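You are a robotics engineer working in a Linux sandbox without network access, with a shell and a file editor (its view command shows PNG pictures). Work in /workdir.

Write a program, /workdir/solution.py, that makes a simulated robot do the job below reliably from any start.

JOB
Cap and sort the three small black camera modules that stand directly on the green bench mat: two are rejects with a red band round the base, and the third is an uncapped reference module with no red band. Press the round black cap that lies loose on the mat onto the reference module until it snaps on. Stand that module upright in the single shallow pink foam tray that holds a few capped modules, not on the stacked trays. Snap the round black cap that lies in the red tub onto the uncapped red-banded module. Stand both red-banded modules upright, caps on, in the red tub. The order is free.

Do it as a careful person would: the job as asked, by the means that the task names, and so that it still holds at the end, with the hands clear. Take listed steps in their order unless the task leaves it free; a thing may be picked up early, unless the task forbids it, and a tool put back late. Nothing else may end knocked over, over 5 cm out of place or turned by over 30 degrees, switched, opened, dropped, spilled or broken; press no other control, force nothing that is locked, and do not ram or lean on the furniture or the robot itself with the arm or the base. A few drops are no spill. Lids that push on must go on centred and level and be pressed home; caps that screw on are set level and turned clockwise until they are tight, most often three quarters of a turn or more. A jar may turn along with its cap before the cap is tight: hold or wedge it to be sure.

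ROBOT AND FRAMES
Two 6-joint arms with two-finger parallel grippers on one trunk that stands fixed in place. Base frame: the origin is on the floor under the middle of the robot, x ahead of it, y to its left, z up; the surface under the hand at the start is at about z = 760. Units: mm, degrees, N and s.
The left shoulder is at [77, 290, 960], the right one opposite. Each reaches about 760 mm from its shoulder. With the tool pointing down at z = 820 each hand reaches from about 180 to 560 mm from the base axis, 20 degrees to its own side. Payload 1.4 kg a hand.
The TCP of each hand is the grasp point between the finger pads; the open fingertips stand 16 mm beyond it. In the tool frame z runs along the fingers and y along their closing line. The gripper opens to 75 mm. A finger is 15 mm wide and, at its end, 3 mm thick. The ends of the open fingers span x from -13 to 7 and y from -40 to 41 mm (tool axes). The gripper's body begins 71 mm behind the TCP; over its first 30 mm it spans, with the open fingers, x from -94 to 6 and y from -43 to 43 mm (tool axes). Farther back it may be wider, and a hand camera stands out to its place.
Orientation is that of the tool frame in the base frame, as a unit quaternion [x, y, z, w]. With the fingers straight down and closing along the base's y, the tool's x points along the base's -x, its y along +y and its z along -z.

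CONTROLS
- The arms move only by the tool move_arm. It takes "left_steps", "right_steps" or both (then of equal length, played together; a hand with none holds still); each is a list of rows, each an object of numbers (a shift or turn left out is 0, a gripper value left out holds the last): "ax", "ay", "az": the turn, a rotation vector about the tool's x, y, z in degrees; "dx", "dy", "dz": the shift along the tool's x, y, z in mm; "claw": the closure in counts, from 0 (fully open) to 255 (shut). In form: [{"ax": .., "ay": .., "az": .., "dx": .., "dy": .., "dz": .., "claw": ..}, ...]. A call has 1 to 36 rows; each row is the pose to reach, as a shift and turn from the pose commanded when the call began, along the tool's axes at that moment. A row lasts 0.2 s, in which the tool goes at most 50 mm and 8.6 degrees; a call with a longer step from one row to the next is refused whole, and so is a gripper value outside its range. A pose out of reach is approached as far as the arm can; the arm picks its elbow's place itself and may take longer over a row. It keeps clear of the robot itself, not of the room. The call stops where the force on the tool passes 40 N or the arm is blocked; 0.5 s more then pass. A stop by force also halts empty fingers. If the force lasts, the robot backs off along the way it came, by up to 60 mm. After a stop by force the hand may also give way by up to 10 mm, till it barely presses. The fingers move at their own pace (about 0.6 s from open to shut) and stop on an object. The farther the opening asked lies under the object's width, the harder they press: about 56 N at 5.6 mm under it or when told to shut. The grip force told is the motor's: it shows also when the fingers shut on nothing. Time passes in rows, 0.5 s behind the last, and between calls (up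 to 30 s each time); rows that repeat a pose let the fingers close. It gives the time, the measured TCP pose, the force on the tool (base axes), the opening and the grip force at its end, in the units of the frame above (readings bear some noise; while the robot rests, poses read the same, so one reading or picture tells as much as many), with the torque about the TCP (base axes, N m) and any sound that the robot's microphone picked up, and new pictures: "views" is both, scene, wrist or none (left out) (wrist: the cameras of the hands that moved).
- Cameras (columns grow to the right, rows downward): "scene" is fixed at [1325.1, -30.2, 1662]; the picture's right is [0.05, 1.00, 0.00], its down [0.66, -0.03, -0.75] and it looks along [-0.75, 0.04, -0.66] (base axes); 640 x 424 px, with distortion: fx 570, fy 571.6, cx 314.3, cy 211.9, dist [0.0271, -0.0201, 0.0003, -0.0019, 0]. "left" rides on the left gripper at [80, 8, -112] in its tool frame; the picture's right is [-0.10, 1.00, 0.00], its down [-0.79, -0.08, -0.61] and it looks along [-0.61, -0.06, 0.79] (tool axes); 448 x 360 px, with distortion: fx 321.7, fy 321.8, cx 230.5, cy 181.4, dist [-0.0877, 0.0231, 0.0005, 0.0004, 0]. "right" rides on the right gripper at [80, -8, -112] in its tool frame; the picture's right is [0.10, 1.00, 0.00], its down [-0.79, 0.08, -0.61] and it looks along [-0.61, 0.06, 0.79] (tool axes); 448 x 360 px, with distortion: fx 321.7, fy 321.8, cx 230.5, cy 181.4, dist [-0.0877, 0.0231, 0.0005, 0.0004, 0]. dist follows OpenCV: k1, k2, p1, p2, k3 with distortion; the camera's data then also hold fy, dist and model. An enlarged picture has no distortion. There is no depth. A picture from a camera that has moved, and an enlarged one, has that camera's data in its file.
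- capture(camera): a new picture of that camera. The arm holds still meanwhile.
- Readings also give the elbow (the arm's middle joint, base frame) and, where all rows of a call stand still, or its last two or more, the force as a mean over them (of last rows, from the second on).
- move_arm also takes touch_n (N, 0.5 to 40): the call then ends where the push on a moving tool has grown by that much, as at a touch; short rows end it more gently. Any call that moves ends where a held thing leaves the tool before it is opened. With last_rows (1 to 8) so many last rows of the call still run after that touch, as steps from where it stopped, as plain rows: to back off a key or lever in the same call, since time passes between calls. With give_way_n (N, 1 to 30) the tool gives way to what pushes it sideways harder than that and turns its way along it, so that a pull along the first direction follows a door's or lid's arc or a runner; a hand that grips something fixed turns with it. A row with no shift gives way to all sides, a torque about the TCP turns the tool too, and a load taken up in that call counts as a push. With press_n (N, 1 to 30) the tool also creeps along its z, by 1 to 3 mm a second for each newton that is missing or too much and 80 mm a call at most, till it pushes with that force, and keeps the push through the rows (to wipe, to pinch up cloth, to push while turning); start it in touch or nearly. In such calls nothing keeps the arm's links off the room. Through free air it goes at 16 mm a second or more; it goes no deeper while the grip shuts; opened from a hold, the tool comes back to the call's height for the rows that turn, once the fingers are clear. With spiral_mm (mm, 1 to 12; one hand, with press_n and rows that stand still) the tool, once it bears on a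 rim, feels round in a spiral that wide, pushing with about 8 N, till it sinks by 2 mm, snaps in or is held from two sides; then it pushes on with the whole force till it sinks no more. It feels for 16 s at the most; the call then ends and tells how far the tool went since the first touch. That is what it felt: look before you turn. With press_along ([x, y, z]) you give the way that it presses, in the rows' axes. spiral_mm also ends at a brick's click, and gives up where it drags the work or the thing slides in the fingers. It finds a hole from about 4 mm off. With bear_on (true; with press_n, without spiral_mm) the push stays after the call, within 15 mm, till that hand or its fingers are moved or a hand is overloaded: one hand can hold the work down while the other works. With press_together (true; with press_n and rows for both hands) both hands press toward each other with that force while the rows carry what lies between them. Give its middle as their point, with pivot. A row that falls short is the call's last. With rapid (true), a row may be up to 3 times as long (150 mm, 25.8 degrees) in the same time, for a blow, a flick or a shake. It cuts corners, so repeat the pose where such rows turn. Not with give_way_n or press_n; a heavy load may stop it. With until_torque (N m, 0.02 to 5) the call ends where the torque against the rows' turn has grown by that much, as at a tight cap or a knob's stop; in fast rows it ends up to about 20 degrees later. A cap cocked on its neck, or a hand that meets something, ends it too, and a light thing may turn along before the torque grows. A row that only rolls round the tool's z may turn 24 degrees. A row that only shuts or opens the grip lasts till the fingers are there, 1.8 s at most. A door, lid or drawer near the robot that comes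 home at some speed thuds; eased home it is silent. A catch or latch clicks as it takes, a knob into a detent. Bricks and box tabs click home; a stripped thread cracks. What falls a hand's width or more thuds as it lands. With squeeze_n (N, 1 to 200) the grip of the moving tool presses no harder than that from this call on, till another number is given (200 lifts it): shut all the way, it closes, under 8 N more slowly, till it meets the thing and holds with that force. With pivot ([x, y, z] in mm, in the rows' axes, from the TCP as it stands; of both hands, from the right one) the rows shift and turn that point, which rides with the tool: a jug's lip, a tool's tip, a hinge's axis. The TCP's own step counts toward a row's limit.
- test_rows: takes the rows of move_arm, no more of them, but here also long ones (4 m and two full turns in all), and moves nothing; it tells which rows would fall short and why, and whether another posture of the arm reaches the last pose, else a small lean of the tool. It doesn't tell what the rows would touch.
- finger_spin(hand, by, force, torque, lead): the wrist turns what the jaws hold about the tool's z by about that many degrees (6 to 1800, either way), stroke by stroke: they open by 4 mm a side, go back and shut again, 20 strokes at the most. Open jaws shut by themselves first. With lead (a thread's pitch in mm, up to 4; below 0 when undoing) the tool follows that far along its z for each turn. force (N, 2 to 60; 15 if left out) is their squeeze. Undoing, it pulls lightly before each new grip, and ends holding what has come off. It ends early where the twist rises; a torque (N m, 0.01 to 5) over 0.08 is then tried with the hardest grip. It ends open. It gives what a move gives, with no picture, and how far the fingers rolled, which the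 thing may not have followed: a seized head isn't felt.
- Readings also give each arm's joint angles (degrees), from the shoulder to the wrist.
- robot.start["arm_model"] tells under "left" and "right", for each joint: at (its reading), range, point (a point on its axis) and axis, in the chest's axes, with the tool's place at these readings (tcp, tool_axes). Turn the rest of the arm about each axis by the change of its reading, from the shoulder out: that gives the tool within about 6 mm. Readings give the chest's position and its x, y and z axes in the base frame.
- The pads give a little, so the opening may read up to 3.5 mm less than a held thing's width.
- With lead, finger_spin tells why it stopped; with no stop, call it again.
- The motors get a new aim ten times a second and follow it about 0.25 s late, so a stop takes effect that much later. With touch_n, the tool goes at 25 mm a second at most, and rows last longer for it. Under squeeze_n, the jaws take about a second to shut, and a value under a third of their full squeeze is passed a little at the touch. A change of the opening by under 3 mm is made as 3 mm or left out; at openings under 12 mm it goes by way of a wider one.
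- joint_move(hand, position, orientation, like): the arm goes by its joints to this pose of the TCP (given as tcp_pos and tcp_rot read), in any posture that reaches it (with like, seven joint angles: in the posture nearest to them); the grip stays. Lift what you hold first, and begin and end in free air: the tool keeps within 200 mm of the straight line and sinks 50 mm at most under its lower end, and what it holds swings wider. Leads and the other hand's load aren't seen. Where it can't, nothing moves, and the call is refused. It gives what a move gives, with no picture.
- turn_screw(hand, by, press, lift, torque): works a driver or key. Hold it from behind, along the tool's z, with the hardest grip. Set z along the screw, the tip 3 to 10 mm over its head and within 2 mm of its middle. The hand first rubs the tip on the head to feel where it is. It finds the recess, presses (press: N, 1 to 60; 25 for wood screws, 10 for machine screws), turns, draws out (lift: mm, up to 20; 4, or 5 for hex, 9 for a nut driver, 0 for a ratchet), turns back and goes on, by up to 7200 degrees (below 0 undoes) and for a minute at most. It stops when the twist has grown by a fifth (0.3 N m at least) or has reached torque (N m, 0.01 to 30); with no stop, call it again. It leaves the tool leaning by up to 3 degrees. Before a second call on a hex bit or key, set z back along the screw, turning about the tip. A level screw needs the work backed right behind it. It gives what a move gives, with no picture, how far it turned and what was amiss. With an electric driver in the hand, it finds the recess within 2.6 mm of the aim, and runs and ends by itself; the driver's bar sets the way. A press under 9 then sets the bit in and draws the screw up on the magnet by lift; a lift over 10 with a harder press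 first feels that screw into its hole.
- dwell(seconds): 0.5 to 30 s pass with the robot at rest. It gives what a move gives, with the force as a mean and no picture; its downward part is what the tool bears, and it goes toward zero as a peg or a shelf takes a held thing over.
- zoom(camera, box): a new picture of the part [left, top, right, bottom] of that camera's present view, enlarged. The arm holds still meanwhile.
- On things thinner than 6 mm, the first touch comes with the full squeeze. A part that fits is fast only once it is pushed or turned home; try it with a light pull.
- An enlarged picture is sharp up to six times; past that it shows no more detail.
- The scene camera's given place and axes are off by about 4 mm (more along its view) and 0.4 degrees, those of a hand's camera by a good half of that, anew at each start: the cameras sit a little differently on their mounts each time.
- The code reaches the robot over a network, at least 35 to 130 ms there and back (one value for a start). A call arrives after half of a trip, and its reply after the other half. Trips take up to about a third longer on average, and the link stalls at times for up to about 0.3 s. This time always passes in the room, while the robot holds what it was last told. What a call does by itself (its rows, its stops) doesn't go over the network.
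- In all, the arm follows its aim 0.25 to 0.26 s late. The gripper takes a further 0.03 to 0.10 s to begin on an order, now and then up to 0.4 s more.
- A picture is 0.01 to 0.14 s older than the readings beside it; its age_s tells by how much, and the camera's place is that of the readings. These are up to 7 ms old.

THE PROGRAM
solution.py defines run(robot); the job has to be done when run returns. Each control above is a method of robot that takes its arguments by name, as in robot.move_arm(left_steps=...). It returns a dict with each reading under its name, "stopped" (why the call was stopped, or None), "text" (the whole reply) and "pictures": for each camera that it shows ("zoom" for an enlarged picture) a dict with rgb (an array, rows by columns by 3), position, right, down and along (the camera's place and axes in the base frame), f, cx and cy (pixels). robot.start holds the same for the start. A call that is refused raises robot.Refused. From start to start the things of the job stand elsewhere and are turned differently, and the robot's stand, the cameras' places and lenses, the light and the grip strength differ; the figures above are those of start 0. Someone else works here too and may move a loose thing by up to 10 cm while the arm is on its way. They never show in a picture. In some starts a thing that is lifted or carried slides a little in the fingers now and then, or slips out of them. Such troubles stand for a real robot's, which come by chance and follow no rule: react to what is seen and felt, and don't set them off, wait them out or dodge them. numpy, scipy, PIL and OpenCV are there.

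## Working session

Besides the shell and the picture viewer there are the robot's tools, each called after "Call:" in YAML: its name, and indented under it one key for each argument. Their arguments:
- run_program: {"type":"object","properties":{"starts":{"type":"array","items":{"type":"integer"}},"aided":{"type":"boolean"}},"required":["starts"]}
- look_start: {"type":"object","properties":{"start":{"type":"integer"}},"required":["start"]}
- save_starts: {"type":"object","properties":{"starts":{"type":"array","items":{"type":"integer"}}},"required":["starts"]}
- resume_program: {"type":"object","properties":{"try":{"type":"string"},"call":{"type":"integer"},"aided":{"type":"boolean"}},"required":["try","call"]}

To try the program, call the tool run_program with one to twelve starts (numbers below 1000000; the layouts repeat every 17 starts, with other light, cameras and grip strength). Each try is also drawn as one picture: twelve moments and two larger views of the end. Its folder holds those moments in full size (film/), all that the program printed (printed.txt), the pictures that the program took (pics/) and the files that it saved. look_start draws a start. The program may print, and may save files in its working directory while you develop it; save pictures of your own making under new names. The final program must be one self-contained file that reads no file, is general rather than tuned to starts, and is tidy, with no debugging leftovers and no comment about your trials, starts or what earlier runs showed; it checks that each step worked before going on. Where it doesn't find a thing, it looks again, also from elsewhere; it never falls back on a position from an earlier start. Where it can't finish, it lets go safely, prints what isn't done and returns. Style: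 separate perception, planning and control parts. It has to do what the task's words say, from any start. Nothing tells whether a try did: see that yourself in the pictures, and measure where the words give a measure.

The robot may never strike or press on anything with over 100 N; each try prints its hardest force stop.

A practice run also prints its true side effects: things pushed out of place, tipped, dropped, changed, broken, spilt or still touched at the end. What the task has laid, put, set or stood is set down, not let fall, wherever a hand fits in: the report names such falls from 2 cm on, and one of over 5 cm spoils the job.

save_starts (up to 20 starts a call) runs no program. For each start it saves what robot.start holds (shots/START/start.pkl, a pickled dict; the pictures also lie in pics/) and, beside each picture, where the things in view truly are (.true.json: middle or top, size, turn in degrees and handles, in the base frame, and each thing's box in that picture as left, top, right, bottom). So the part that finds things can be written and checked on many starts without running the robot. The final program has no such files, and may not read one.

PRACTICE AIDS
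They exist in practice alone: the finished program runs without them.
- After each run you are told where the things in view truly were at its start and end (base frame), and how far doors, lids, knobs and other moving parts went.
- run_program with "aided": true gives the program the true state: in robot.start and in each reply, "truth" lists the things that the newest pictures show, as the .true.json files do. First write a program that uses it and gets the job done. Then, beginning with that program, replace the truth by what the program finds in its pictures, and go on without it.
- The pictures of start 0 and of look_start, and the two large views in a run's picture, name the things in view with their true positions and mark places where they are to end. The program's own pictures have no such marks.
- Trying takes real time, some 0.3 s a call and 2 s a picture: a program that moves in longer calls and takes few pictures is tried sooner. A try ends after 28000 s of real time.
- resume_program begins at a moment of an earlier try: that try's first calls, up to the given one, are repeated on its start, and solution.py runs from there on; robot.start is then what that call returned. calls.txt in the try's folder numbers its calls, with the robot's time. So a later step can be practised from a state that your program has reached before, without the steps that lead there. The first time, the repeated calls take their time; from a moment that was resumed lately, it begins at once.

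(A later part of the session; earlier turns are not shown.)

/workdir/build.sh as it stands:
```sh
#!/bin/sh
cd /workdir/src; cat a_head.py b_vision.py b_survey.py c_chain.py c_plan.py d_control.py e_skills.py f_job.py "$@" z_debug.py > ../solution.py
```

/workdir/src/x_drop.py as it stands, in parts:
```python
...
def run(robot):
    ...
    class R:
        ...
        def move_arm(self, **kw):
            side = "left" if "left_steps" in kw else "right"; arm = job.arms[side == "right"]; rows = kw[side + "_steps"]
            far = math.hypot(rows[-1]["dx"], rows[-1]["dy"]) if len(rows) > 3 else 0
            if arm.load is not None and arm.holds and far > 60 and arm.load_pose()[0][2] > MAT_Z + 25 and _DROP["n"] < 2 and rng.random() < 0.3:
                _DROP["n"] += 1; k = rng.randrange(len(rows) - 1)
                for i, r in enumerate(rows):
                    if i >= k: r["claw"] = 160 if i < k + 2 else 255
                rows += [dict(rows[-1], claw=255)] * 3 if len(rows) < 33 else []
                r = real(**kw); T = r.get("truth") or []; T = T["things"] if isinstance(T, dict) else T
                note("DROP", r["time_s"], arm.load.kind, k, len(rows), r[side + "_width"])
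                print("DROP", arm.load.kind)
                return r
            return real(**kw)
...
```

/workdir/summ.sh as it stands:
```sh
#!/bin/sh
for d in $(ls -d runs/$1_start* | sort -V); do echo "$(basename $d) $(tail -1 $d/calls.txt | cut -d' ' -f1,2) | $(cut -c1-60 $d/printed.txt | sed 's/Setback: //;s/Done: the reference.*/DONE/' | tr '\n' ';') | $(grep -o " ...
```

Call:
run_program:
  starts: [17,18,20,21,22,23,24,25]
  aided: true

```text
start 17: the program crashed; ended at 58 s after 66 calls; force stops 0; side effects: none; picture: runs/019_start17/film.png
truly, at the start (base frame, mm): reference module middle [267.0, 84.0, 770.0], turned 11.0 degrees; foam work tray top [650.0, 99.0, 768.0], turned -90.0 degrees; red-banded reject module middle [376.0, -73.0, 770.0], turned -65.0 degrees; reject tub top [305.0, -185.0, 763.0], turned -81.0 degrees; red-banded reject module middle [300.0, -100.0, 770.0], turned -90.0 degrees; round cap middle [305.0, -185.0, 770.0], turned -81.0 degrees; reject tub middle [305.0, -185.0, 777.0], turned -81.0 degrees; round cap middle [360.0, 150.0, 766.0], turned -90.0 degrees; round cap middle [300.0, -100.0, 777.0], turned -90.0 degrees; round cap middle [507.0, -51.0, 785.0], turned 80.0 degrees; camera module middle [507.0, -51.0, 778.0], turned 80.0 degrees; round cap middle [514.0, -16.0, 785.0], turned -150.0 degrees; round cap middle [539.0, -53.0, 785.0], turned -140.0 degrees; camera module middle [514.0, -16.0, 778.0], turned -150.0 degrees; camera module middle [539.0, -53.0, 778.0], turned -140.0 degrees; camera module middle [627.0, -203.0, 823.0], turned -88.0 degrees
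truly, at the end (base frame, mm): reference module middle [308.0, 45.0, 770.0], turned 8.0 degrees; foam work tray top [650.0, 99.0, 768.0], turned -90.0 degrees; red-banded reject module middle [376.0, -73.0, 770.0], turned -65.0 degrees; reject tub top [305.0, -185.0, 763.0], turned -81.0 degrees; red-banded reject module middle [300.0, -100.0, 770.0], turned -90.0 degrees; round cap middle [308.0, 45.0, 777.0], turned -109.0 degrees; round cap middle [300.0, -100.0, 777.0], turned -90.0 degrees; round cap middle [507.0, -51.0, 785.0], turned 80.0 degrees; round cap middle [514.0, -16.0, 785.0], turned -150.0 degrees; camera module middle [507.0, -51.0, 778.0], turned 80.0 degrees; camera module middle [514.0, -16.0, 778.0], turned -150.0 degrees; round cap middle [539.0, -53.0, 785.0], turned -140.0 degrees; camera module middle [539.0, -53.0, 778.0], turned -140.0 degrees; round cap middle [548.0, -8.0, 785.0], turned -145.0 degrees; camera module middle [548.0, -8.0, 778.0], turned -145.0 degrees; round cap middle [305.0, -185.0, 770.0], turned -81.0 degrees
DROP ('white', True)
Traceback (most recent call last):
  File "solution.py", line 1671, in run
    _run(robot)
    ~~~~^^^^^^^
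  File "solution.py", line 1637, in run
    job.run()
    ~~~~~~~^^
  File "solution.py", line 1602, in run
    reference_done = self.work_at(self.reference_step)
  File "solution.py", line 1574, in work_at
    if step():
       ~~~~^^
  File "solution.py", line 1515, in reference_step
    self.put_on_mat(arm, taker, TRAY_PITCH)
    ~~~~~~~~~~~~~~~^^^^^^^^^^^^^^^^^^^^^^^^
  File "solution.py", line 1469, in put_on_mat
    self.put(arm, spots)
    ~~~~~~~~^^^^^^^^^^^^
  File "solution.py", line 1458, in put
    thing = set_down(arm, spot, tool, self.bench.boxes, clearance)
  File "solution.py", line 1212, in set_down
    travel(arm, *arm.pose_for(spot + high + max(15 - arm.load_pitch, 0) * ahead(tool), tool), boxes)
    ~~~~~~^^^^^^^^^^^^^^^^^^^^^^^^^^^^^^^^^^^^^^^^^^^^^^^^^^^^^^^^^^^^^^^^^^^^^^^^^^^^^^^^^^^^^^^^^^
  File "solution.py", line 1076, in travel
    arm.move(*stops, **options)
    ~~~~~~~~^^^^^^^^^^^^^^^^^^^
  File "solution.py", line 988, in move
    self.follow(path, **options)
    ~~~~~~~~~~~^^^^^^^^^^^^^^^^^
  File "solution.py", line 968, in follow
    self.send(poses, opening)
    ~~~~~~~~~^^^^^^^^^^^^^^^^
  File "solution.py", line 930, in send
    self.aim = poses[first + len(rows) - 1]
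               ~~~~~^^^^^^^^^^^^^^^^^^^^^^^
IndexError: list index out of range

start 18: the program crashed; ended at 169 s after 170 calls; force stops 0; side effects: none; picture: runs/019_start18/film.png
truly, at the start (base frame, mm): reference module middle [273.0, 91.0, 770.0], turned -166.0 degrees; foam work tray top [692.0, 108.0, 768.0], turned 93.0 degrees; red-banded reject module middle [379.0, -53.0, 770.0], turned -48.0 degrees; reject tub top [385.0, -256.0, 763.0], turned -150.0 degrees; red-banded reject module middle [300.0, -100.0, 770.0], turned -90.0 degrees; round cap middle [360.0, 150.0, 766.0], turned -90.0 degrees; round cap middle [300.0, -100.0, 777.0], turned -90.0 degrees; round cap middle [466.0, 211.0, 785.0], turned 118.0 degrees; camera module middle [466.0, 211.0, 778.0], turned 118.0 degrees; round cap middle [465.0, 238.0, 785.0], turned -27.0 degrees; round cap middle [503.0, 108.0, 785.0], turned -17.0 degrees; camera module middle [503.0, 108.0, 778.0], turned -17.0 degrees; oval cover middle [501.0, 170.0, 773.0], turned 101.0 degrees; round cap middle [491.0, 234.0, 785.0], turned 33.0 degrees; round cap middle [481.0, 259.0, 785.0], turned -2.0 degrees; camera module middle [491.0, 234.0, 778.0], turned 33.0 degrees
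truly, at the end (base frame, mm): reference module middle [649.0, 126.0, 778.0], turned -135.0 degrees; foam work tray top [693.0, 108.0, 768.0], turned 93.0 degrees; red-banded reject module middle [383.0, -217.0, 774.0], turned -116.0 degrees; reject tub top [385.0, -256.0, 763.0], turned -150.0 degrees; red-banded reject module middle [300.0, -100.0, 770.0], turned -90.0 degrees; reject tub middle [385.0, -256.0, 777.0], turned -150.0 degrees; round cap middle [383.0, -217.0, 781.0], turned 150.0 degrees; round cap middle [300.0, -100.0, 777.0], turned -90.0 degrees; round cap middle [481.0, -61.0, 785.0], turned -7.0 degrees; round cap middle [507.0, -64.0, 785.0], turned 13.0 degrees; camera module middle [627.0, -270.0, 823.0], turned -87.0 degrees; camera module middle [626.0, -236.0, 823.0], turned -84.0 degrees; camera module middle [626.0, -304.0, 823.0], turned -93.0 degrees; oval cover middle [527.0, -450.0, 769.0], turned -109.0 degrees; camera module middle [627.0, -203.0, 823.0], turned -88.0 degrees; round cap middle [533.0, -61.0, 785.0], turned -17.0 degrees
DROP ('red', True)
Traceback (most recent call last):
  File "solution.py", line 1671, in run
    _run(robot)
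    ~~~~^^^^^^^
  File "solution.py", line 1637, in run
    job.run()
    ~~~~~~~^^
  File "solution.py", line 1603, in run
    rejects_done = self.work_at(self.reject_step)
  File "solution.py", line 1574, in work_at
    if step():
       ~~~~^^
  File "solution.py", line 1543, in reject_step
    self.stand_in_tub(arm)
    ~~~~~~~~~~~~~~~~~^^^^^
  File "solution.py", line 1527, in stand_in_tub
    self.put(arm, tub_spots(arm.chain, arm.load, arm.load_pitch, self.bench), clearance=14.0)
    ~~~~~~~~^^^^^^^^^^^^^^^^^^^^^^^^^^^^^^^^^^^^^^^^^^^^^^^^^^^^^^^^^^^^^^^^^^^^^^^^^^^^^^^^^
  File "solution.py", line 1456, in put
    travel(arm, *arm.pose_for(middle, tool), self.bench.boxes)
    ~~~~~~^^^^^^^^^^^^^^^^^^^^^^^^^^^^^^^^^^^^^^^^^^^^^^^^^^^^
  File "solution.py", line 1076, in travel
    arm.move(*stops, **options)
    ~~~~~~~~^^^^^^^^^^^^^^^^^^^
  File "solution.py", line 988, in move
    self.follow(path, **options)
    ~~~~~~~~~~~^^^^^^^^^^^^^^^^^
  File "solution.py", line 968, in follow
    self.send(poses, opening)
    ~~~~~~~~~^^^^^^^^^^^^^^^^
  File "solution.py", line 930, in send
    self.aim = poses[first + len(rows) - 1]
               ~~~~~^^^^^^^^^^^^^^^^^^^^^^^
IndexError: list index out of range

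start 20: the program crashed; ended at 183 s after 192 calls; force stops 0; side effects: none; picture: runs/019_start20/film.png
truly, at the start (base frame, mm): reference module middle [283.0, -23.0, 770.0], turned -170.0 degrees; foam work tray top [700.0, 49.0, 768.0], turned -90.0 degrees; red-banded reject module middle [423.0, -175.0, 770.0], turned 143.0 degrees; reject tub top [432.0, -269.0, 763.0], turned 85.0 degrees; red-banded reject module middle [350.0, -150.0, 770.0], turned -90.0 degrees; round cap middle [410.0, 100.0, 766.0], turned -90.0 degrees; round cap middle [350.0, -150.0, 777.0], turned -90.0 degrees; round cap middle [432.0, -269.0, 770.0], turned 85.0 degrees; reject tub middle [432.0, -269.0, 777.0], turned 85.0 degrees; round cap middle [564.0, -66.0, 785.0], turned -150.0 degrees; camera module middle [564.0, -66.0, 778.0], turned -150.0 degrees; round cap middle [557.0, -101.0, 785.0], turned 80.0 degrees; camera module middle [557.0, -101.0, 778.0], turned 80.0 degrees; round cap middle [598.0, -58.0, 785.0], turned -145.0 degrees; camera module middle [598.0, -58.0, 778.0], turned -145.0 degrees; round cap middle [589.0, -103.0, 785.0], turned -140.0 degrees
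truly, at the end (base frame, mm): reference module middle [640.0, 134.0, 778.0], turned -129.0 degrees; foam work tray top [700.0, 49.0, 768.0], turned -90.0 degrees; red-banded reject module middle [423.0, -185.0, 770.0], turned 141.0 degrees; reject tub top [432.0, -269.0, 763.0], turned 85.0 degrees; red-banded reject module middle [350.0, -150.0, 770.0], turned -90.0 degrees; reject tub middle [432.0, -269.0, 777.0], turned 85.0 degrees; round cap middle [423.0, -185.0, 777.0], turned 111.0 degrees; round cap middle [350.0, -150.0, 777.0], turned -90.0 degrees; round cap middle [557.0, -101.0, 785.0], turned 80.0 degrees; camera module middle [557.0, -101.0, 778.0], turned 80.0 degrees; round cap middle [589.0, -103.0, 785.0], turned -140.0 degrees; camera module middle [589.0, -103.0, 778.0], turned -140.0 degrees; round cap middle [564.0, -66.0, 785.0], turned -150.0 degrees; camera module middle [676.0, -286.0, 823.0], turned -84.0 degrees; camera module middle [677.0, -253.0, 823.0], turned -88.0 degrees; camera module middle [564.0, -66.0, 778.0], turned -150.0 degrees
DROP ('red', True)
Traceback (most recent call last):
  File "solution.py", line 1671, in run
    _run(robot)
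    ~~~~^^^^^^^
  File "solution.py", line 1637, in run
    job.run()
    ~~~~~~~^^
  File "solution.py", line 1603, in run
    rejects_done = self.work_at(self.reject_step)
  File "solution.py", line 1574, in work_at
    if step():
       ~~~~^^
  File "solution.py", line 1543, in reject_step
    self.stand_in_tub(arm)
    ~~~~~~~~~~~~~~~~~^^^^^
  File "solution.py", line 1527, in stand_in_tub
    self.put(arm, tub_spots(arm.chain, arm.load, arm.load_pitch, self.bench), clearance=14.0)
    ~~~~~~~~^^^^^^^^^^^^^^^^^^^^^^^^^^^^^^^^^^^^^^^^^^^^^^^^^^^^^^^^^^^^^^^^^^^^^^^^^^^^^^^^^
  File "solution.py", line 1456, in put
    travel(arm, *arm.pose_for(middle, tool), self.bench.boxes)
    ~~~~~~^^^^^^^^^^^^^^^^^^^^^^^^^^^^^^^^^^^^^^^^^^^^^^^^^^^^
  File "solution.py", line 1076, in travel
    arm.move(*stops, **options)
    ~~~~~~~~^^^^^^^^^^^^^^^^^^^
  File "solution.py", line 988, in move
    self.follow(path, **options)
    ~~~~~~~~~~~^^^^^^^^^^^^^^^^^
  File "solution.py", line 968, in follow
    self.send(poses, opening)
    ~~~~~~~~~^^^^^^^^^^^^^^^^
  File "solution.py", line 930, in send
    self.aim = poses[first + len(rows) - 1]
               ~~~~~^^^^^^^^^^^^^^^^^^^^^^^
IndexError: list index out of range

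start 21: the program crashed; ended at 48 s after 59 calls; force stops 0; side effects: none; picture: runs/019_start21/film.png
truly, at the start (base frame, mm): reference module middle [239.0, -7.0, 770.0], turned 80.0 degrees; foam work tray top [601.0, 127.0, 768.0], turned -92.0 degrees; red-banded reject module middle [316.0, 43.0, 770.0], turned 163.0 degrees; reject tub top [339.0, -226.0, 763.0], turned 143.0 degrees; red-banded reject module middle [300.0, -100.0, 770.0], turned -90.0 degrees; round cap middle [300.0, -100.0, 777.0], turned -90.0 degrees; round cap middle [360.0, 150.0, 766.0], turned -90.0 degrees; round cap middle [339.0, -226.0, 770.0], turned 143.0 degrees; reject tub middle [339.0, -226.0, 777.0], turned 143.0 degrees; round cap middle [452.0, -17.0, 785.0], turned 78.0 degrees; camera module middle [452.0, -17.0, 778.0], turned 78.0 degrees; round cap middle [484.0, -21.0, 785.0], turned -142.0 degrees; round cap middle [460.0, 17.0, 785.0], turned -152.0 degrees; camera module middle [484.0, -21.0, 778.0], turned -142.0 degrees; camera module middle [460.0, 17.0, 778.0], turned -152.0 degrees; round cap middle [494.0, 24.0, 785.0], turned -147.0 degrees
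truly, at the end (base frame, mm): reference module middle [277.0, -26.0, 770.0], turned 83.0 degrees; foam work tray top [601.0, 127.0, 768.0], turned -92.0 degrees; red-banded reject module middle [316.0, 43.0, 770.0], turned 163.0 degrees; reject tub top [339.0, -226.0, 763.0], turned 143.0 degrees; red-banded reject module middle [300.0, -100.0, 770.0], turned -90.0 degrees; round cap middle [277.0, -26.0, 777.0], turned -128.0 degrees; round cap middle [300.0, -100.0, 777.0], turned -90.0 degrees; round cap middle [452.0, -17.0, 785.0], turned 78.0 degrees; camera module middle [452.0, -17.0, 778.0], turned 78.0 degrees; round cap middle [460.0, 17.0, 785.0], turned -152.0 degrees; camera module middle [460.0, 17.0, 778.0], turned -152.0 degrees; round cap middle [484.0, -21.0, 785.0], turned -142.0 degrees; camera module middle [484.0, -21.0, 778.0], turned -142.0 degrees; round cap middle [339.0, -226.0, 770.0], turned 143.0 degrees; reject tub middle [339.0, -226.0, 777.0], turned 143.0 degrees; round cap middle [494.0, 24.0, 785.0], turned -147.0 degrees
DROP ('white', True)
Traceback (most recent call last):
  File "solution.py", line 1671, in run
    _run(robot)
    ~~~~^^^^^^^
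  File "solution.py", line 1637, in run
    job.run()
    ~~~~~~~^^
  File "solution.py", line 1602, in run
    reference_done = self.work_at(self.reference_step)
  File "solution.py", line 1574, in work_at
    if step():
       ~~~~^^
  File "solution.py", line 1515, in reference_step
    self.put_on_mat(arm, taker, TRAY_PITCH)
    ~~~~~~~~~~~~~~~^^^^^^^^^^^^^^^^^^^^^^^^
  File "solution.py", line 1469, in put_on_mat
    self.put(arm, spots)
    ~~~~~~~~^^^^^^^^^^^^
  File "solution.py", line 1458, in put
    thing = set_down(arm, spot, tool, self.bench.boxes, clearance)
  File "solution.py", line 1212, in set_down
    travel(arm, *arm.pose_for(spot + high + max(15 - arm.load_pitch, 0) * ahead(tool), tool), boxes)
    ~~~~~~^^^^^^^^^^^^^^^^^^^^^^^^^^^^^^^^^^^^^^^^^^^^^^^^^^^^^^^^^^^^^^^^^^^^^^^^^^^^^^^^^^^^^^^^^^
  File "solution.py", line 1076, in travel
    arm.move(*stops, **options)
    ~~~~~~~~^^^^^^^^^^^^^^^^^^^
  File "solution.py", line 988, in move
    self.follow(path, **options)
    ~~~~~~~~~~~^^^^^^^^^^^^^^^^^
  File "solution.py", line 968, in follow
    self.send(poses, opening)
    ~~~~~~~~~^^^^^^^^^^^^^^^^
  File "solution.py", line 930, in send
    self.aim = poses[first + len(rows) - 1]
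               ~~~~~^^^^^^^^^^^^^^^^^^^^^^^
IndexError: list index out of range

start 22: the program crashed; ended at 157 s after 326 calls; force stops 0; side effects: reject module/cap tipped; picture: runs/019_start22/film.png
truly, at the start (base frame, mm): reference module middle [364.0, 20.0, 770.0], turned 140.0 degrees; foam work tray top [694.0, 113.0, 768.0], turned -93.0 degrees; red-banded reject module middle [371.0, 88.0, 770.0], turned 51.0 degrees; reject tub top [361.0, -204.0, 763.0], turned 33.0 degrees; red-banded reject module middle [300.0, -100.0, 770.0], turned -90.0 degrees; round cap middle [360.0, 150.0, 766.0], turned -90.0 degrees; round cap middle [300.0, -100.0, 777.0], turned -90.0 degrees; round cap middle [361.0, -204.0, 770.0], turned 33.0 degrees; reject tub middle [361.0, -204.0, 777.0], turned 33.0 degrees; round cap middle [552.0, 5.0, 785.0], turned -153.0 degrees; camera module middle [552.0, 5.0, 778.0], turned -153.0 degrees; round cap middle [544.0, -30.0, 785.0], turned 77.0 degrees; camera module middle [544.0, -30.0, 778.0], turned 77.0 degrees; round cap middle [587.0, 11.0, 785.0], turned -148.0 degrees; camera module middle [587.0, 11.0, 778.0], turned -148.0 degrees; round cap middle [575.0, -33.0, 785.0], turned -143.0 degrees
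truly, at the end (base frame, mm): reference module middle [649.0, 155.0, 778.0], turned 170.0 degrees; foam work tray top [694.0, 113.0, 768.0], turned -93.0 degrees; red-banded reject module middle [295.0, 17.0, 770.0], turned 34.0 degrees; reject tub top [361.0, -204.0, 763.0], turned 33.0 degrees; red-banded reject module middle [300.0, -100.0, 770.0], turned -90.0 degrees; round cap middle [322.0, 1.0, 766.0], turned 89.0 degrees; round cap middle [300.0, -100.0, 777.0], turned -90.0 degrees; reject tub middle [361.0, -204.0, 777.0], turned 33.0 degrees; round cap middle [544.0, -30.0, 785.0], turned 77.0 degrees; camera module middle [544.0, -30.0, 778.0], turned 77.0 degrees; round cap middle [552.0, 5.0, 785.0], turned -153.0 degrees; camera module middle [552.0, 5.0, 778.0], turned -153.0 degrees; round cap middle [576.0, -33.0, 785.0], turned -143.0 degrees; camera module middle [576.0, -33.0, 778.0], turned -143.0 degrees; round cap middle [587.0, 11.0, 785.0], turned -148.0 degrees; camera module middle [587.0, 11.0, 778.0], turned -148.0 degrees
DROP (None, True)
Traceback (most recent call last):
  File "solution.py", line 1671, in run
    _run(robot)
    ~~~~^^^^^^^
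  File "solution.py", line 1637, in run
    job.run()
    ~~~~~~~^^
  File "solution.py", line 1603, in run
    rejects_done = self.work_at(self.reject_step)
  File "solution.py", line 1574, in work_at
    if step():
       ~~~~^^
  File "solution.py", line 1541, in reject_step
    arm = self.join(caps[0] if caps else self.seek(LOOSE_CAP), module)
  File "solution.py", line 1494, in join
    put_cap_on(arm, module, tools[module], self.bench.boxes)
    ~~~~~~~~~~^^^^^^^^^^^^^^^^^^^^^^^^^^^^^^^^^^^^^^^^^^^^^^
  File "solution.py", line 1322, in put_cap_on
    foot = close_in(arm, module, tool, boxes)
  File "solution.py", line 1151, in close_in
    travel(arm, *stand_off(foot, 44 if arm.load else 62, 22), boxes, opening=None if arm.load else FULL_OPENING)
    ~~~~~~^^^^^^^^^^^^^^^^^^^^^^^^^^^^^^^^^^^^^^^^^^^^^^^^^^^^^^^^^^^^^^^^^^^^^^^^^^^^^^^^^^^^^^^^^^^^^^^^^^^^^^
  File "solution.py", line 1076, in travel
    arm.move(*stops, **options)
    ~~~~~~~~^^^^^^^^^^^^^^^^^^^
  File "solution.py", line 988, in move
    self.follow(path, **options)
    ~~~~~~~~~~~^^^^^^^^^^^^^^^^^
  File "solution.py", line 968, in follow
    self.send(poses, opening)
    ~~~~~~~~~^^^^^^^^^^^^^^^^
  File "solution.py", line 930, in send
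    self.aim = poses[first + len(rows) - 1]
               ~~~~~^^^^^^^^^^^^^^^^^^^^^^^
IndexError: list index out of range

start 23: the program crashed; ended at 26 s after 27 calls; force stops 0; side effects: none; picture: runs/019_start23/film.png
truly, at the start (base frame, mm): reference module middle [326.0, -1.0, 770.0], turned -1.0 degrees; foam work tray top [650.0, 99.0, 768.0], turned -90.0 degrees; red-banded reject module middle [365.0, 82.0, 770.0], turned -30.0 degrees; reject tub top [318.0, -222.0, 763.0], turned 96.0 degrees; red-banded reject module middle [300.0, -100.0, 770.0], turned -90.0 degrees; round cap middle [360.0, 150.0, 766.0], turned -90.0 degrees; round cap middle [300.0, -100.0, 777.0], turned -90.0 degrees; round cap middle [318.0, -222.0, 770.0], turned 96.0 degrees; reject tub middle [318.0, -222.0, 777.0], turned 96.0 degrees; round cap middle [514.0, -16.0, 785.0], turned -150.0 degrees; camera module middle [514.0, -16.0, 778.0], turned -150.0 degrees; round cap middle [507.0, -51.0, 785.0], turned 80.0 degrees; camera module middle [507.0, -51.0, 778.0], turned 80.0 degrees; round cap middle [548.0, -8.0, 785.0], turned -145.0 degrees; camera module middle [548.0, -8.0, 778.0], turned -145.0 degrees; round cap middle [539.0, -53.0, 785.0], turned -140.0 degrees
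truly, at the end (base frame, mm): reference module middle [326.0, -1.0, 770.0], turned -1.0 degrees; foam work tray top [650.0, 99.0, 768.0], turned -90.0 degrees; red-banded reject module middle [365.0, 82.0, 770.0], turned -30.0 degrees; reject tub top [318.0, -222.0, 763.0], turned 96.0 degrees; red-banded reject module middle [300.0, -100.0, 770.0], turned -90.0 degrees; round cap middle [300.0, -100.0, 777.0], turned -90.0 degrees; round cap middle [357.0, 141.0, 766.0], turned -91.0 degrees; round cap middle [507.0, -51.0, 785.0], turned 80.0 degrees; camera module middle [507.0, -51.0, 778.0], turned 80.0 degrees; round cap middle [514.0, -16.0, 785.0], turned -150.0 degrees; camera module middle [514.0, -16.0, 778.0], turned -150.0 degrees; round cap middle [539.0, -53.0, 785.0], turned -140.0 degrees; camera module middle [539.0, -53.0, 778.0], turned -140.0 degrees; round cap middle [318.0, -222.0, 770.0], turned 96.0 degrees; reject tub middle [318.0, -222.0, 777.0], turned 96.0 degrees; round cap middle [548.0, -8.0, 785.0], turned -145.0 degrees
DROP (None, True)
Traceback (most recent call last):
  File "solution.py", line 1671, in run
    _run(robot)
    ~~~~^^^^^^^
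  File "solution.py", line 1637, in run
    job.run()
    ~~~~~~~^^
  File "solution.py", line 1602, in run
    reference_done = self.work_at(self.reference_step)
  File "solution.py", line 1574, in work_at
    if step():
       ~~~~^^
  File "solution.py", line 1513, in reference_step
    arm = self.join(self.seek(LOOSE_CAP, wanted=lambda cap: cap.on_mat), module)
  File "solution.py", line 1494, in join
    put_cap_on(arm, module, tools[module], self.bench.boxes)
    ~~~~~~~~~~^^^^^^^^^^^^^^^^^^^^^^^^^^^^^^^^^^^^^^^^^^^^^^
  File "solution.py", line 1322, in put_cap_on
    foot = close_in(arm, module, tool, boxes)
  File "solution.py", line 1151, in close_in
    travel(arm, *stand_off(foot, 44 if arm.load else 62, 22), boxes, opening=None if arm.load else FULL_OPENING)
    ~~~~~~^^^^^^^^^^^^^^^^^^^^^^^^^^^^^^^^^^^^^^^^^^^^^^^^^^^^^^^^^^^^^^^^^^^^^^^^^^^^^^^^^^^^^^^^^^^^^^^^^^^^^^
  File "solution.py", line 1076, in travel
    arm.move(*stops, **options)
    ~~~~~~~~^^^^^^^^^^^^^^^^^^^
  File "solution.py", line 988, in move
    self.follow(path, **options)
    ~~~~~~~~~~~^^^^^^^^^^^^^^^^^
  File "solution.py", line 968, in follow
    self.send(poses, opening)
    ~~~~~~~~~^^^^^^^^^^^^^^^^
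  File "solution.py", line 930, in send
    self.aim = poses[first + len(rows) - 1]
               ~~~~~^^^^^^^^^^^^^^^^^^^^^^^
IndexError: list index out of range

start 24: the program ran to its end; ended at 225 s after 250 calls; force stops 0; side effects: none; picture: runs/019_start24/film.png
truly, at the start (base frame, mm): reference module middle [320.0, 40.0, 770.0], turned -160.0 degrees; foam work tray top [650.0, 99.0, 768.0], turned -90.0 degrees; red-banded reject module middle [310.0, -39.0, 770.0], turned 133.0 degrees; reject tub top [363.0, -223.0, 763.0], turned -68.0 degrees; red-banded reject module middle [300.0, -100.0, 770.0], turned -90.0 degrees; round cap middle [363.0, -223.0, 770.0], turned -68.0 degrees; reject tub middle [363.0, -223.0, 777.0], turned -68.0 degrees; round cap middle [360.0, 150.0, 766.0], turned -90.0 degrees; round cap middle [300.0, -100.0, 777.0], turned -90.0 degrees; round cap middle [507.0, -51.0, 785.0], turned 80.0 degrees; camera module middle [507.0, -51.0, 778.0], turned 80.0 degrees; round cap middle [539.0, -53.0, 785.0], turned -140.0 degrees; round cap middle [514.0, -16.0, 785.0], turned -150.0 degrees; camera module middle [539.0, -53.0, 778.0], turned -140.0 degrees; camera module middle [514.0, -16.0, 778.0], turned -150.0 degrees; camera module middle [627.0, -203.0, 823.0], turned -88.0 degrees
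truly, at the end (base frame, mm): reference module middle [637.0, 148.0, 778.0], turned -129.0 degrees; foam work tray top [650.0, 99.0, 768.0], turned -90.0 degrees; red-banded reject module middle [341.0, -232.0, 774.0], turned 110.0 degrees; reject tub top [363.0, -223.0, 763.0], turned -68.0 degrees; red-banded reject module middle [375.0, -220.0, 774.0], turned -118.0 degrees; round cap middle [341.0, -232.0, 781.0], turned -75.0 degrees; reject tub middle [363.0, -223.0, 777.0], turned -68.0 degrees; round cap middle [375.0, -220.0, 781.0], turned -118.0 degrees; oval cover middle [527.0, -450.0, 769.0], turned -109.0 degrees; oval cover middle [527.0, -481.0, 769.0], turned -73.0 degrees; oval cover middle [527.0, -515.0, 769.0], turned -66.0 degrees; oval cover middle [564.0, -449.0, 769.0], turned -98.0 degrees; cover dish middle [545.0, -500.0, 768.0], turned -90.0 degrees; oval cover middle [564.0, -483.0, 769.0], turned -96.0 degrees; oval cover middle [527.0, -552.0, 769.0], turned -76.0 degrees; camera module middle [626.0, -304.0, 823.0], turned -93.0 degrees
Done: the reference module stands in the foam tray and both rejects in the red tub.

start 25: the program crashed; ended at 173 s after 187 calls; force stops 0; side effects: none; picture: runs/019_start25/film.png
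truly, at the start (base frame, mm): reference module middle [364.0, 91.0, 770.0], turned 176.0 degrees; foam work tray top [700.0, 99.0, 768.0], turned -90.0 degrees; red-banded reject module middle [377.0, -44.0, 770.0], turned 177.0 degrees; reject tub top [416.0, -287.0, 763.0], turned 59.0 degrees; red-banded reject module middle [350.0, -100.0, 770.0], turned -90.0 degrees; round cap middle [350.0, -100.0, 777.0], turned -90.0 degrees; round cap middle [416.0, -287.0, 770.0], turned 59.0 degrees; reject tub middle [416.0, -287.0, 777.0], turned 59.0 degrees; round cap middle [410.0, 150.0, 766.0], turned -90.0 degrees; round cap middle [557.0, -51.0, 785.0], turned 80.0 degrees; camera module middle [557.0, -51.0, 778.0], turned 80.0 degrees; round cap middle [564.0, -16.0, 785.0], turned -150.0 degrees; round cap middle [589.0, -53.0, 785.0], turned -140.0 degrees; camera module middle [564.0, -16.0, 778.0], turned -150.0 degrees; camera module middle [589.0, -53.0, 778.0], turned -140.0 degrees; round cap middle [598.0, -8.0, 785.0], turned -145.0 degrees
truly, at the end (base frame, mm): reference module middle [658.0, 158.0, 778.0], turned -164.0 degrees; foam work tray top [700.0, 99.0, 768.0], turned -90.0 degrees; red-banded reject module middle [408.0, -273.0, 774.0], turned 122.0 degrees; reject tub top [416.0, -287.0, 763.0], turned 59.0 degrees; red-banded reject module middle [350.0, -100.0, 770.0], turned -90.0 degrees; round cap middle [408.0, -273.0, 781.0], turned 79.0 degrees; reject tub middle [416.0, -287.0, 777.0], turned 59.0 degrees; round cap middle [350.0, -100.0, 777.0], turned -90.0 degrees; oval cover middle [577.0, -450.0, 769.0], turned -109.0 degrees; oval cover middle [577.0, -481.0, 769.0], turned -73.0 degrees; camera module middle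 [676.0, -304.0, 823.0], turned -93.0 degrees; oval cover middle [614.0, -449.0, 769.0], turned -98.0 degrees; camera module middle [677.0, -270.0, 823.0], turned -87.0 degrees; camera module middle [676.0, -236.0, 823.0], turned -84.0 degrees; camera module middle [677.0, -203.0, 823.0], turned -88.0 degrees; round cap middle [557.0, -51.0, 785.0], turned 80.0 degrees
DROP ('red', True)
Traceback (most recent call last):
  File "solution.py", line 1671, in run
    _run(robot)
    ~~~~^^^^^^^
  File "solution.py", line 1637, in run
    job.run()
    ~~~~~~~^^
  File "solution.py", line 1603, in run
    rejects_done = self.work_at(self.reject_step)
  File "solution.py", line 1574, in work_at
    if step():
       ~~~~^^
  File "solution.py", line 1543, in reject_step
    self.stand_in_tub(arm)
    ~~~~~~~~~~~~~~~~~^^^^^
  File "solution.py", line 1527, in stand_in_tub
    self.put(arm, tub_spots(arm.chain, arm.load, arm.load_pitch, self.bench), clearance=14.0)
    ~~~~~~~~^^^^^^^^^^^^^^^^^^^^^^^^^^^^^^^^^^^^^^^^^^^^^^^^^^^^^^^^^^^^^^^^^^^^^^^^^^^^^^^^^
  File "solution.py", line 1456, in put
    travel(arm, *arm.pose_for(middle, tool), self.bench.boxes)
    ~~~~~~^^^^^^^^^^^^^^^^^^^^^^^^^^^^^^^^^^^^^^^^^^^^^^^^^^^^
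  File "solution.py", line 1076, in travel
    arm.move(*stops, **options)
    ~~~~~~~~^^^^^^^^^^^^^^^^^^^
  File "solution.py", line 988, in move
    self.follow(path, **options)
    ~~~~~~~~~~~^^^^^^^^^^^^^^^^^
  File "solution.py", line 968, in follow
    self.send(poses, opening)
    ~~~~~~~~~^^^^^^^^^^^^^^^^
  File "solution.py", line 930, in send
    self.aim = poses[first + len(rows) - 1]
               ~~~~~^^^^^^^^^^^^^^^^^^^^^^^
IndexError: list index out of range
```

```bash
cd /workdir && ./summ.sh 019 | cut -c1-420
```

```text
019_start24 250 224.9 | DONE; | snap snap 
```

```bash
cd /workdir && sed -i 's/rows = kw\[side + "_steps"\]$/rows = kw[side + "_steps"] = list(kw[side + "_steps"])/' src/x_drop.py && ./build.sh x_drop.py && grep -c 'list(kw' solution.py; sed -i 's/cut -c1-60 $d\/printed.txt/grep -v "^ " $d\/printed.txt | cut -c1-60/' summ.sh
```

```text
1
```

Call:
run_program:
  starts: [17,18,20,22,23,25]
  aided: true

```text
start 17: the program ran to its end; ended at 451 s after 499 calls; force stops 1, the hardest at 40 N; side effects: reject module tipped; picture: runs/020_start17/film.png
truly, at the start (base frame, mm): reference module middle [267.0, 84.0, 770.0], turned 11.0 degrees; foam work tray top [650.0, 99.0, 768.0], turned -90.0 degrees; red-banded reject module middle [376.0, -73.0, 770.0], turned -65.0 degrees; reject tub top [305.0, -185.0, 763.0], turned -81.0 degrees; red-banded reject module middle [300.0, -100.0, 770.0], turned -90.0 degrees; round cap middle [305.0, -185.0, 770.0], turned -81.0 degrees; reject tub middle [305.0, -185.0, 777.0], turned -81.0 degrees; round cap middle [360.0, 150.0, 766.0], turned -90.0 degrees; round cap middle [300.0, -100.0, 777.0], turned -90.0 degrees; round cap middle [507.0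, -51.0, 785.0], turned 80.0 degrees; camera module middle [507.0, -51.0, 778.0], turned 80.0 degrees; round cap middle [514.0, -16.0, 785.0], turned -150.0 degrees; round cap middle [539.0, -53.0, 785.0], turned -140.0 degrees; camera module middle [514.0, -16.0, 778.0], turned -150.0 degrees; camera module middle [539.0, -53.0, 778.0], turned -140.0 degrees; camera module middle [627.0, -203.0, 823.0], turned -88.0 degrees
truly, at the end (base frame, mm): reference module middle [656.0, 140.0, 778.0], turned 42.0 degrees; foam work tray top [650.0, 99.0, 768.0], turned -90.0 degrees; red-banded reject module middle [330.0, -123.0, 772.0], turned 137.0 degrees; reject tub top [305.0, -187.0, 763.0], turned -81.0 degrees; red-banded reject module middle [280.0, -191.0, 774.0], turned 155.0 degrees; round cap middle [280.0, -191.0, 781.0], turned 155.0 degrees; reject tub middle [305.0, -187.0, 777.0], turned -81.0 degrees; round cap middle [330.0, -123.0, 766.0], turned 120.0 degrees; oval cover middle [527.0, -450.0, 769.0], turned -109.0 degrees; oval cover middle [527.0, -481.0, 769.0], turned -73.0 degrees; oval cover middle [527.0, -515.0, 769.0], turned -66.0 degrees; oval cover middle [564.0, -449.0, 769.0], turned -98.0 degrees; cover dish middle [545.0, -500.0, 768.0], turned -90.0 degrees; oval cover middle [564.0, -483.0, 769.0], turned -96.0 degrees; oval cover middle [527.0, -552.0, 769.0], turned -76.0 degrees; camera module middle [626.0, -304.0, 823.0], turned -93.0 degrees
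DROP ('white', True)
Setback: the fingers have lost their load
DROP ('red', True)
Setback: the fingers have lost their load
Setback: the right arm stopped short: stopped in row 1 (right hand): the force on the tool passed its limit at 40 N (the readings are from after the stop); the commanded pose is now the measured one
Setback: a thing is nowhere to be found
Setback: a thing is nowhere to be found
Setback: a thing is nowhere to be found
Setback: a thing is nowhere to be found
Setback: a thing is nowhere to be found
Not done: the two rejects do not both stand capped in the red tub.

start 18: the program ran to its end; ended at 532 s after 564 calls; force stops 0; side effects: reject module tipped; picture: runs/020_start18/film.png
truly, at the start (base frame, mm): reference module middle [273.0, 91.0, 770.0], turned -166.0 degrees; foam work tray top [692.0, 108.0, 768.0], turned 93.0 degrees; red-banded reject module middle [379.0, -53.0, 770.0], turned -48.0 degrees; reject tub top [385.0, -256.0, 763.0], turned -150.0 degrees; red-banded reject module middle [300.0, -100.0, 770.0], turned -90.0 degrees; round cap middle [360.0, 150.0, 766.0], turned -90.0 degrees; round cap middle [300.0, -100.0, 777.0], turned -90.0 degrees; round cap middle [466.0, 211.0, 785.0], turned 118.0 degrees; camera module middle [466.0, 211.0, 778.0], turned 118.0 degrees; round cap middle [465.0, 238.0, 785.0], turned -27.0 degrees; round cap middle [503.0, 108.0, 785.0], turned -17.0 degrees; camera module middle [503.0, 108.0, 778.0], turned -17.0 degrees; oval cover middle [501.0, 170.0, 773.0], turned 101.0 degrees; round cap middle [491.0, 234.0, 785.0], turned 33.0 degrees; round cap middle [481.0, 259.0, 785.0], turned -2.0 degrees; camera module middle [491.0, 234.0, 778.0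], turned 33.0 degrees
truly, at the end (base frame, mm): reference module middle [648.0, 128.0, 778.0], turned -137.0 degrees; foam work tray top [693.0, 108.0, 768.0], turned 93.0 degrees; red-banded reject module middle [373.0, -220.0, 776.0], turned -147.0 degrees; reject tub top [385.0, -256.0, 763.0], turned -150.0 degrees; red-banded reject module middle [390.0, -268.0, 774.0], turned 173.0 degrees; round cap middle [390.0, -268.0, 781.0], turned 173.0 degrees; reject tub middle [385.0, -256.0, 777.0], turned -150.0 degrees; round cap middle [377.0, -226.0, 776.0], turned -147.0 degrees; round cap middle [465.0, 238.0, 785.0], turned -27.0 degrees; round cap middle [481.0, 259.0, 785.0], turned -2.0 degrees; round cap middle [466.0, 211.0, 785.0], turned 118.0 degrees; camera module middle [481.0, 259.0, 778.0], turned -2.0 degrees; camera module middle [466.0, 211.0, 778.0], turned 118.0 degrees; round cap middle [491.0, 234.0, 785.0], turned 33.0 degrees; camera module middle [491.0, 234.0, 778.0], turned 33.0 degrees; round cap middle [511.0, 260.0, 785.0], turned -37.0 degrees
DROP ('red', True)
Setback: the fingers have lost their load
Setback: a thing is nowhere to be found
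Setback: a thing is nowhere to be found
Setback: a thing is nowhere to be found
Setback: a thing is nowhere to be found
Setback: a thing is nowhere to be found
Setback: a thing is nowhere to be found
Not done: the two rejects do not both stand capped in the red tub.

start 20: the program ran to its end; ended at 270 s after 300 calls; force stops 0; side effects: none; picture: runs/020_start20/film.png
truly, at the start (base frame, mm): reference module middle [283.0, -23.0, 770.0], turned -170.0 degrees; foam work tray top [700.0, 49.0, 768.0], turned -90.0 degrees; red-banded reject module middle [423.0, -175.0, 770.0], turned 143.0 degrees; reject tub top [432.0, -269.0, 763.0], turned 85.0 degrees; red-banded reject module middle [350.0, -150.0, 770.0], turned -90.0 degrees; round cap middle [410.0, 100.0, 766.0], turned -90.0 degrees; round cap middle [350.0, -150.0, 777.0], turned -90.0 degrees; round cap middle [432.0, -269.0, 770.0], turned 85.0 degrees; reject tub middle [432.0, -269.0, 777.0], turned 85.0 degrees; round cap middle [564.0, -66.0, 785.0], turned -150.0 degrees; camera module middle [564.0, -66.0, 778.0], turned -150.0 degrees; round cap middle [557.0, -101.0, 785.0], turned 80.0 degrees; camera module middle [557.0, -101.0, 778.0], turned 80.0 degrees; round cap middle [598.0, -58.0, 785.0], turned -145.0 degrees; camera module middle [598.0, -58.0, 778.0], turned -145.0 degrees; round cap middle [589.0, -103.0, 785.0], turned -140.0 degrees
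truly, at the end (base frame, mm): reference module middle [643.0, 134.0, 778.0], turned -130.0 degrees; foam work tray top [700.0, 49.0, 768.0], turned -90.0 degrees; red-banded reject module middle [445.0, -272.0, 774.0], turned 112.0 degrees; reject tub top [432.0, -269.0, 763.0], turned 85.0 degrees; red-banded reject module middle [408.0, -269.0, 774.0], turned -157.0 degrees; round cap middle [408.0, -269.0, 781.0], turned -157.0 degrees; reject tub middle [432.0, -269.0, 777.0], turned 85.0 degrees; round cap middle [445.0, -272.0, 781.0], turned 82.0 degrees; oval cover middle [577.0, -500.0, 769.0], turned -109.0 degrees; round cap middle [557.0, -101.0, 785.0], turned 80.0 degrees; camera module middle [557.0, -101.0, 778.0], turned 80.0 degrees; oval cover middle [577.0, -531.0, 769.0], turned -73.0 degrees; oval cover middle [577.0, -565.0, 769.0], turned -66.0 degrees; oval cover middle [614.0, -499.0, 769.0], turned -98.0 degrees; round cap middle [589.0, -103.0, 785.0], turned -140.0 degrees
DROP ('red', True)
Setback: the fingers have lost their load
DROP ('red', True)
Setback: the fingers have lost their load
Done: the reference module stands in the foam tray and both rejects in the red tub.

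start 22: the program ran to its end; ended at 488 s after 696 calls; force stops 0; side effects: reject module/cap tipped; picture: runs/020_start22/film.png
truly, at the start (base frame, mm): reference module middle [364.0, 20.0, 770.0], turned 140.0 degrees; foam work tray top [694.0, 113.0, 768.0], turned -93.0 degrees; red-banded reject module middle [371.0, 88.0, 770.0], turned 51.0 degrees; reject tub top [361.0, -204.0, 763.0], turned 33.0 degrees; red-banded reject module middle [300.0, -100.0, 770.0], turned -90.0 degrees; round cap middle [360.0, 150.0, 766.0], turned -90.0 degrees; round cap middle [300.0, -100.0, 777.0], turned -90.0 degrees; round cap middle [361.0, -204.0, 770.0], turned 33.0 degrees; reject tub middle [361.0, -204.0, 777.0], turned 33.0 degrees; round cap middle [552.0, 5.0, 785.0], turned -153.0 degrees; camera module middle [552.0, 5.0, 778.0], turned -153.0 degrees; round cap middle [544.0, -30.0, 785.0], turned 77.0 degrees; camera module middle [544.0, -30.0, 778.0], turned 77.0 degrees; round cap middle [587.0, 11.0, 785.0], turned -148.0 degrees; camera module middle [587.0, 11.0, 778.0], turned -148.0 degrees; round cap middle [575.0, -33.0, 785.0], turned -143.0 degrees
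truly, at the end (base frame, mm): reference module middle [654.0, 178.0, 778.0], turned 173.0 degrees; foam work tray top [694.0, 113.0, 768.0], turned -93.0 degrees; red-banded reject module middle [296.0, 12.0, 770.0], turned 34.0 degrees; reject tub top [361.0, -204.0, 763.0], turned 33.0 degrees; red-banded reject module middle [300.0, -100.0, 770.0], turned -90.0 degrees; reject tub middle [361.0, -204.0, 777.0], turned 33.0 degrees; round cap middle [300.0, -100.0, 777.0], turned -90.0 degrees; oval cover middle [527.0, -450.0, 769.0], turned -109.0 degrees; oval cover middle [527.0, -481.0, 769.0], turned -73.0 degrees; round cap middle [396.0, -33.0, 766.0], turned 41.0 degrees; oval cover middle [527.0, -515.0, 769.0], turned -66.0 degrees; oval cover middle [564.0, -449.0, 769.0], turned -98.0 degrees; cover dish middle [545.0, -500.0, 768.0], turned -90.0 degrees; oval cover middle [564.0, -483.0, 769.0], turned -96.0 degrees; oval cover middle [527.0, -552.0, 769.0], turned -76.0 degrees; camera module middle [626.0, -304.0, 823.0], turned -93.0 degrees
DROP (None, True)
Setback: the fingers have lost their load
Setback: a thing is nowhere to be found
Setback: a thing is nowhere to be found
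Setback: a thing is nowhere to be found
Setback: a thing is nowhere to be found
Setback: a thing is nowhere to be found
Setback: a thing is nowhere to be found
Not done: the two rejects do not both stand capped in the red tub.

start 23: the program ran to its end; ended at 344 s after 486 calls; force stops 0; side effects: none; picture: runs/020_start23/film.png
truly, at the start (base frame, mm): reference module middle [326.0, -1.0, 770.0], turned -1.0 degrees; foam work tray top [650.0, 99.0, 768.0], turned -90.0 degrees; red-banded reject module middle [365.0, 82.0, 770.0], turned -30.0 degrees; reject tub top [318.0, -222.0, 763.0], turned 96.0 degrees; red-banded reject module middle [300.0, -100.0, 770.0], turned -90.0 degrees; round cap middle [360.0, 150.0, 766.0], turned -90.0 degrees; round cap middle [300.0, -100.0, 777.0], turned -90.0 degrees; round cap middle [318.0, -222.0, 770.0], turned 96.0 degrees; reject tub middle [318.0, -222.0, 777.0], turned 96.0 degrees; round cap middle [514.0, -16.0, 785.0], turned -150.0 degrees; camera module middle [514.0, -16.0, 778.0], turned -150.0 degrees; round cap middle [507.0, -51.0, 785.0], turned 80.0 degrees; camera module middle [507.0, -51.0, 778.0], turned 80.0 degrees; round cap middle [548.0, -8.0, 785.0], turned -145.0 degrees; camera module middle [548.0, -8.0, 778.0], turned -145.0 degrees; round cap middle [539.0, -53.0, 785.0], turned -140.0 degrees
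truly, at the end (base frame, mm): reference module middle [649.0, 137.0, 778.0], turned 32.0 degrees; foam work tray top [650.0, 99.0, 768.0], turned -90.0 degrees; red-banded reject module middle [292.0, -226.0, 774.0], turned -81.0 degrees; reject tub top [318.0, -222.0, 763.0], turned 96.0 degrees; red-banded reject module middle [333.0, -220.0, 774.0], turned -113.0 degrees; round cap middle [292.0, -226.0, 781.0], turned 107.0 degrees; round cap middle [333.0, -220.0, 781.0], turned -113.0 degrees; reject tub middle [318.0, -222.0, 777.0], turned 96.0 degrees; oval cover middle [527.0, -450.0, 769.0], turned -109.0 degrees; oval cover middle [527.0, -481.0, 769.0], turned -73.0 degrees; oval cover middle [527.0, -515.0, 769.0], turned -66.0 degrees; oval cover middle [564.0, -449.0, 769.0], turned -98.0 degrees; cover dish middle [545.0, -500.0, 768.0], turned -90.0 degrees; oval cover middle [564.0, -483.0, 769.0], turned -96.0 degrees; oval cover middle [527.0, -552.0, 769.0], turned -76.0 degrees; camera module middle [626.0, -304.0, 823.0], turned -93.0 degrees
DROP (None, True)
Setback: the fingers have lost their load
DROP (None, True)
Setback: the fingers have lost their load
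Done: the reference module stands in the foam tray and both rejects in the red tub.

start 25: the program ran to its end; ended at 222 s after 249 calls; force stops 0; side effects: none; picture: runs/020_start25/film.png
truly, at the start (base frame, mm): reference module middle [364.0, 91.0, 770.0], turned 176.0 degrees; foam work tray top [700.0, 99.0, 768.0], turned -90.0 degrees; red-banded reject module middle [377.0, -44.0, 770.0], turned 177.0 degrees; reject tub top [416.0, -287.0, 763.0], turned 59.0 degrees; red-banded reject module middle [350.0, -100.0, 770.0], turned -90.0 degrees; round cap middle [350.0, -100.0, 777.0], turned -90.0 degrees; round cap middle [416.0, -287.0, 770.0], turned 59.0 degrees; reject tub middle [416.0, -287.0, 777.0], turned 59.0 degrees; round cap middle [410.0, 150.0, 766.0], turned -90.0 degrees; round cap middle [557.0, -51.0, 785.0], turned 80.0 degrees; camera module middle [557.0, -51.0, 778.0], turned 80.0 degrees; round cap middle [564.0, -16.0, 785.0], turned -150.0 degrees; round cap middle [589.0, -53.0, 785.0], turned -140.0 degrees; camera module middle [564.0, -16.0, 778.0], turned -150.0 degrees; camera module middle [589.0, -53.0, 778.0], turned -140.0 degrees; round cap middle [598.0, -8.0, 785.0], turned -145.0 degrees
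truly, at the end (base frame, mm): reference module middle [659.0, 160.0, 778.0], turned -163.0 degrees; foam work tray top [700.0, 99.0, 768.0], turned -90.0 degrees; red-banded reject module middle [404.0, -254.0, 774.0], turned 119.0 degrees; reject tub top [416.0, -287.0, 763.0], turned 59.0 degrees; red-banded reject module middle [425.0, -296.0, 774.0], turned -158.0 degrees; round cap middle [404.0, -254.0, 781.0], turned 74.0 degrees; round cap middle [425.0, -296.0, 781.0], turned -158.0 degrees; reject tub middle [416.0, -287.0, 777.0], turned 59.0 degrees; oval cover middle [577.0, -450.0, 769.0], turned -109.0 degrees; oval cover middle [577.0, -481.0, 769.0], turned -73.0 degrees; oval cover middle [577.0, -515.0, 769.0], turned -66.0 degrees; oval cover middle [614.0, -449.0, 769.0], turned -98.0 degrees; cover dish middle [595.0, -500.0, 768.0], turned -90.0 degrees; oval cover middle [577.0, -552.0, 769.0], turned -76.0 degrees; oval cover middle [614.0, -483.0, 769.0], turned -96.0 degrees
DROP ('red', True)
Setback: the fingers have lost their load
Done: the reference module stands in the foam tray and both rejects in the red tub.
```

```bash
cd /workdir && grep -n -B32 "SETBACK the right" runs/020_start17/dbg.txt | grep -v "ident" | cut -c1-190 | tail -26
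```

```text
166-SETBACK the fingers have lost their load
167-    mv r 149.8 [ 229.7 -330.   930. ] err [-2.6 -0.2  0.1] [-0.3 -0.   0.4] F [-0.3  1.2 -2.4] w 0.0
169-survey [ 300.5 -185.5  760. ] 6.01 0.57 [672.5 107.5 760. ] -0.4 0.53 [([295.0, -97.0], 'red', True, True)]
170-    mv r 155.1 [ 290.2 -189.   853.2] err [2.9 1.3 1. ] [ 0.2 -0.6  0.1] F [ 1.4 -0.8  0.8] w 74.9
171-   tub [-2.  0.  0.] -1.56 0.83 159
172-   offset [1.26 2.89 3.15] lean [-0.82  2.96 -0.03]
173-   round [ 300.5 -185.5  760. ] []
174-    mv r 157.3 [296.3 -93.6 841.2] err [-0.2  1.   1.5] [0.  0.1 0.1] F [-4.  -4.6 -1.1] w 74.9
175-   locate red True [294.23 -91.52 763.24] off [-0.76  0.39  0.09] tilt [ 0.67 -0.22] 0.62 red 163
176-   offset [0.09 4.7  3.22] lean [-1.04  2.29 -0.04]
177-    mv r 159.1 [295.2 -91.8 821.2] err [0.1 0.8 0.3] [ 0.5  0.2 -0.2] F [-1.2 -0.7  2.4] w 42.1
178-   locate red True [295.59 -92.02 762.49] off [ 0.43 -0.19 -0.73] tilt [ 0.04 -0.02] 0.62 red 165
179-    mv r 161.1 [295.6 -92.  790.3] err [-1.2  0.6  9.7] [ 0.2 -0.1  0.2] F [-1.9  0.1  7.8] w 41.9
180-   locate red True [295.28 -91.21 761.79] off [-0.35  0.84 -0.7 ] tilt [-0.2   0.07] 0.55 red 167
181-   grasp miss [  0.79   0.43 -10.41]
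182-    mv r 162.8 [296.1 -91.7 782.8] err [-2.2 -1.1 16. ] [-0.2  0.4 -0.4] F [-0.5  1.7 12.9] w 41.9
183-   locate red True [296.41 -92.56 761.05] off [ 1.13 -1.35 -0.74] tilt [-0.37  0.26] 0.55 red 169
184-   grasp miss [ 2.06  1.46 -9.95]
185-    mv r 164.7 [298.2 -91.9 775.6] err [-5.2 -1.2 22.4] [-0.3  0.6 -0.4] F [-3.7 -0.4 16.1] w 41.6
186-   locate red True [296.21 -93.13 760.55] off [-0.2  -0.57 -0.5 ] tilt [-0.27  0.26] 0.54 red 171
187-   grasp miss [ 2.41  2.12 -9.65]
188-    mv r 166.7 [300.4 -92.1 768.7] err [-13.1   4.1  25.5] [ 0.9  2.8 -0.3] F [-7.5 -0.5 18.6] w 41.6
189-   locate red True [295.35 -93.47 760.22] off [-0.86 -0.34 -0.34] tilt [0.13 0.25] 0.52 red 173
190-   grasp miss [ 2.51  9.4  -6.18]
191-   !! 167.7 ['stops so far: 1, the hardest at 40 N', 'stopped in row 1 (right hand): the force on the tool passed its limit at 40 N (the readings are from after the stop); the commanded 
192:SETBACK the right arm stopped short: stopped in row 1 (right hand): the force on the tool passed its limit at 40 N (the readings are from after the stop); the commanded pose is now the m
```

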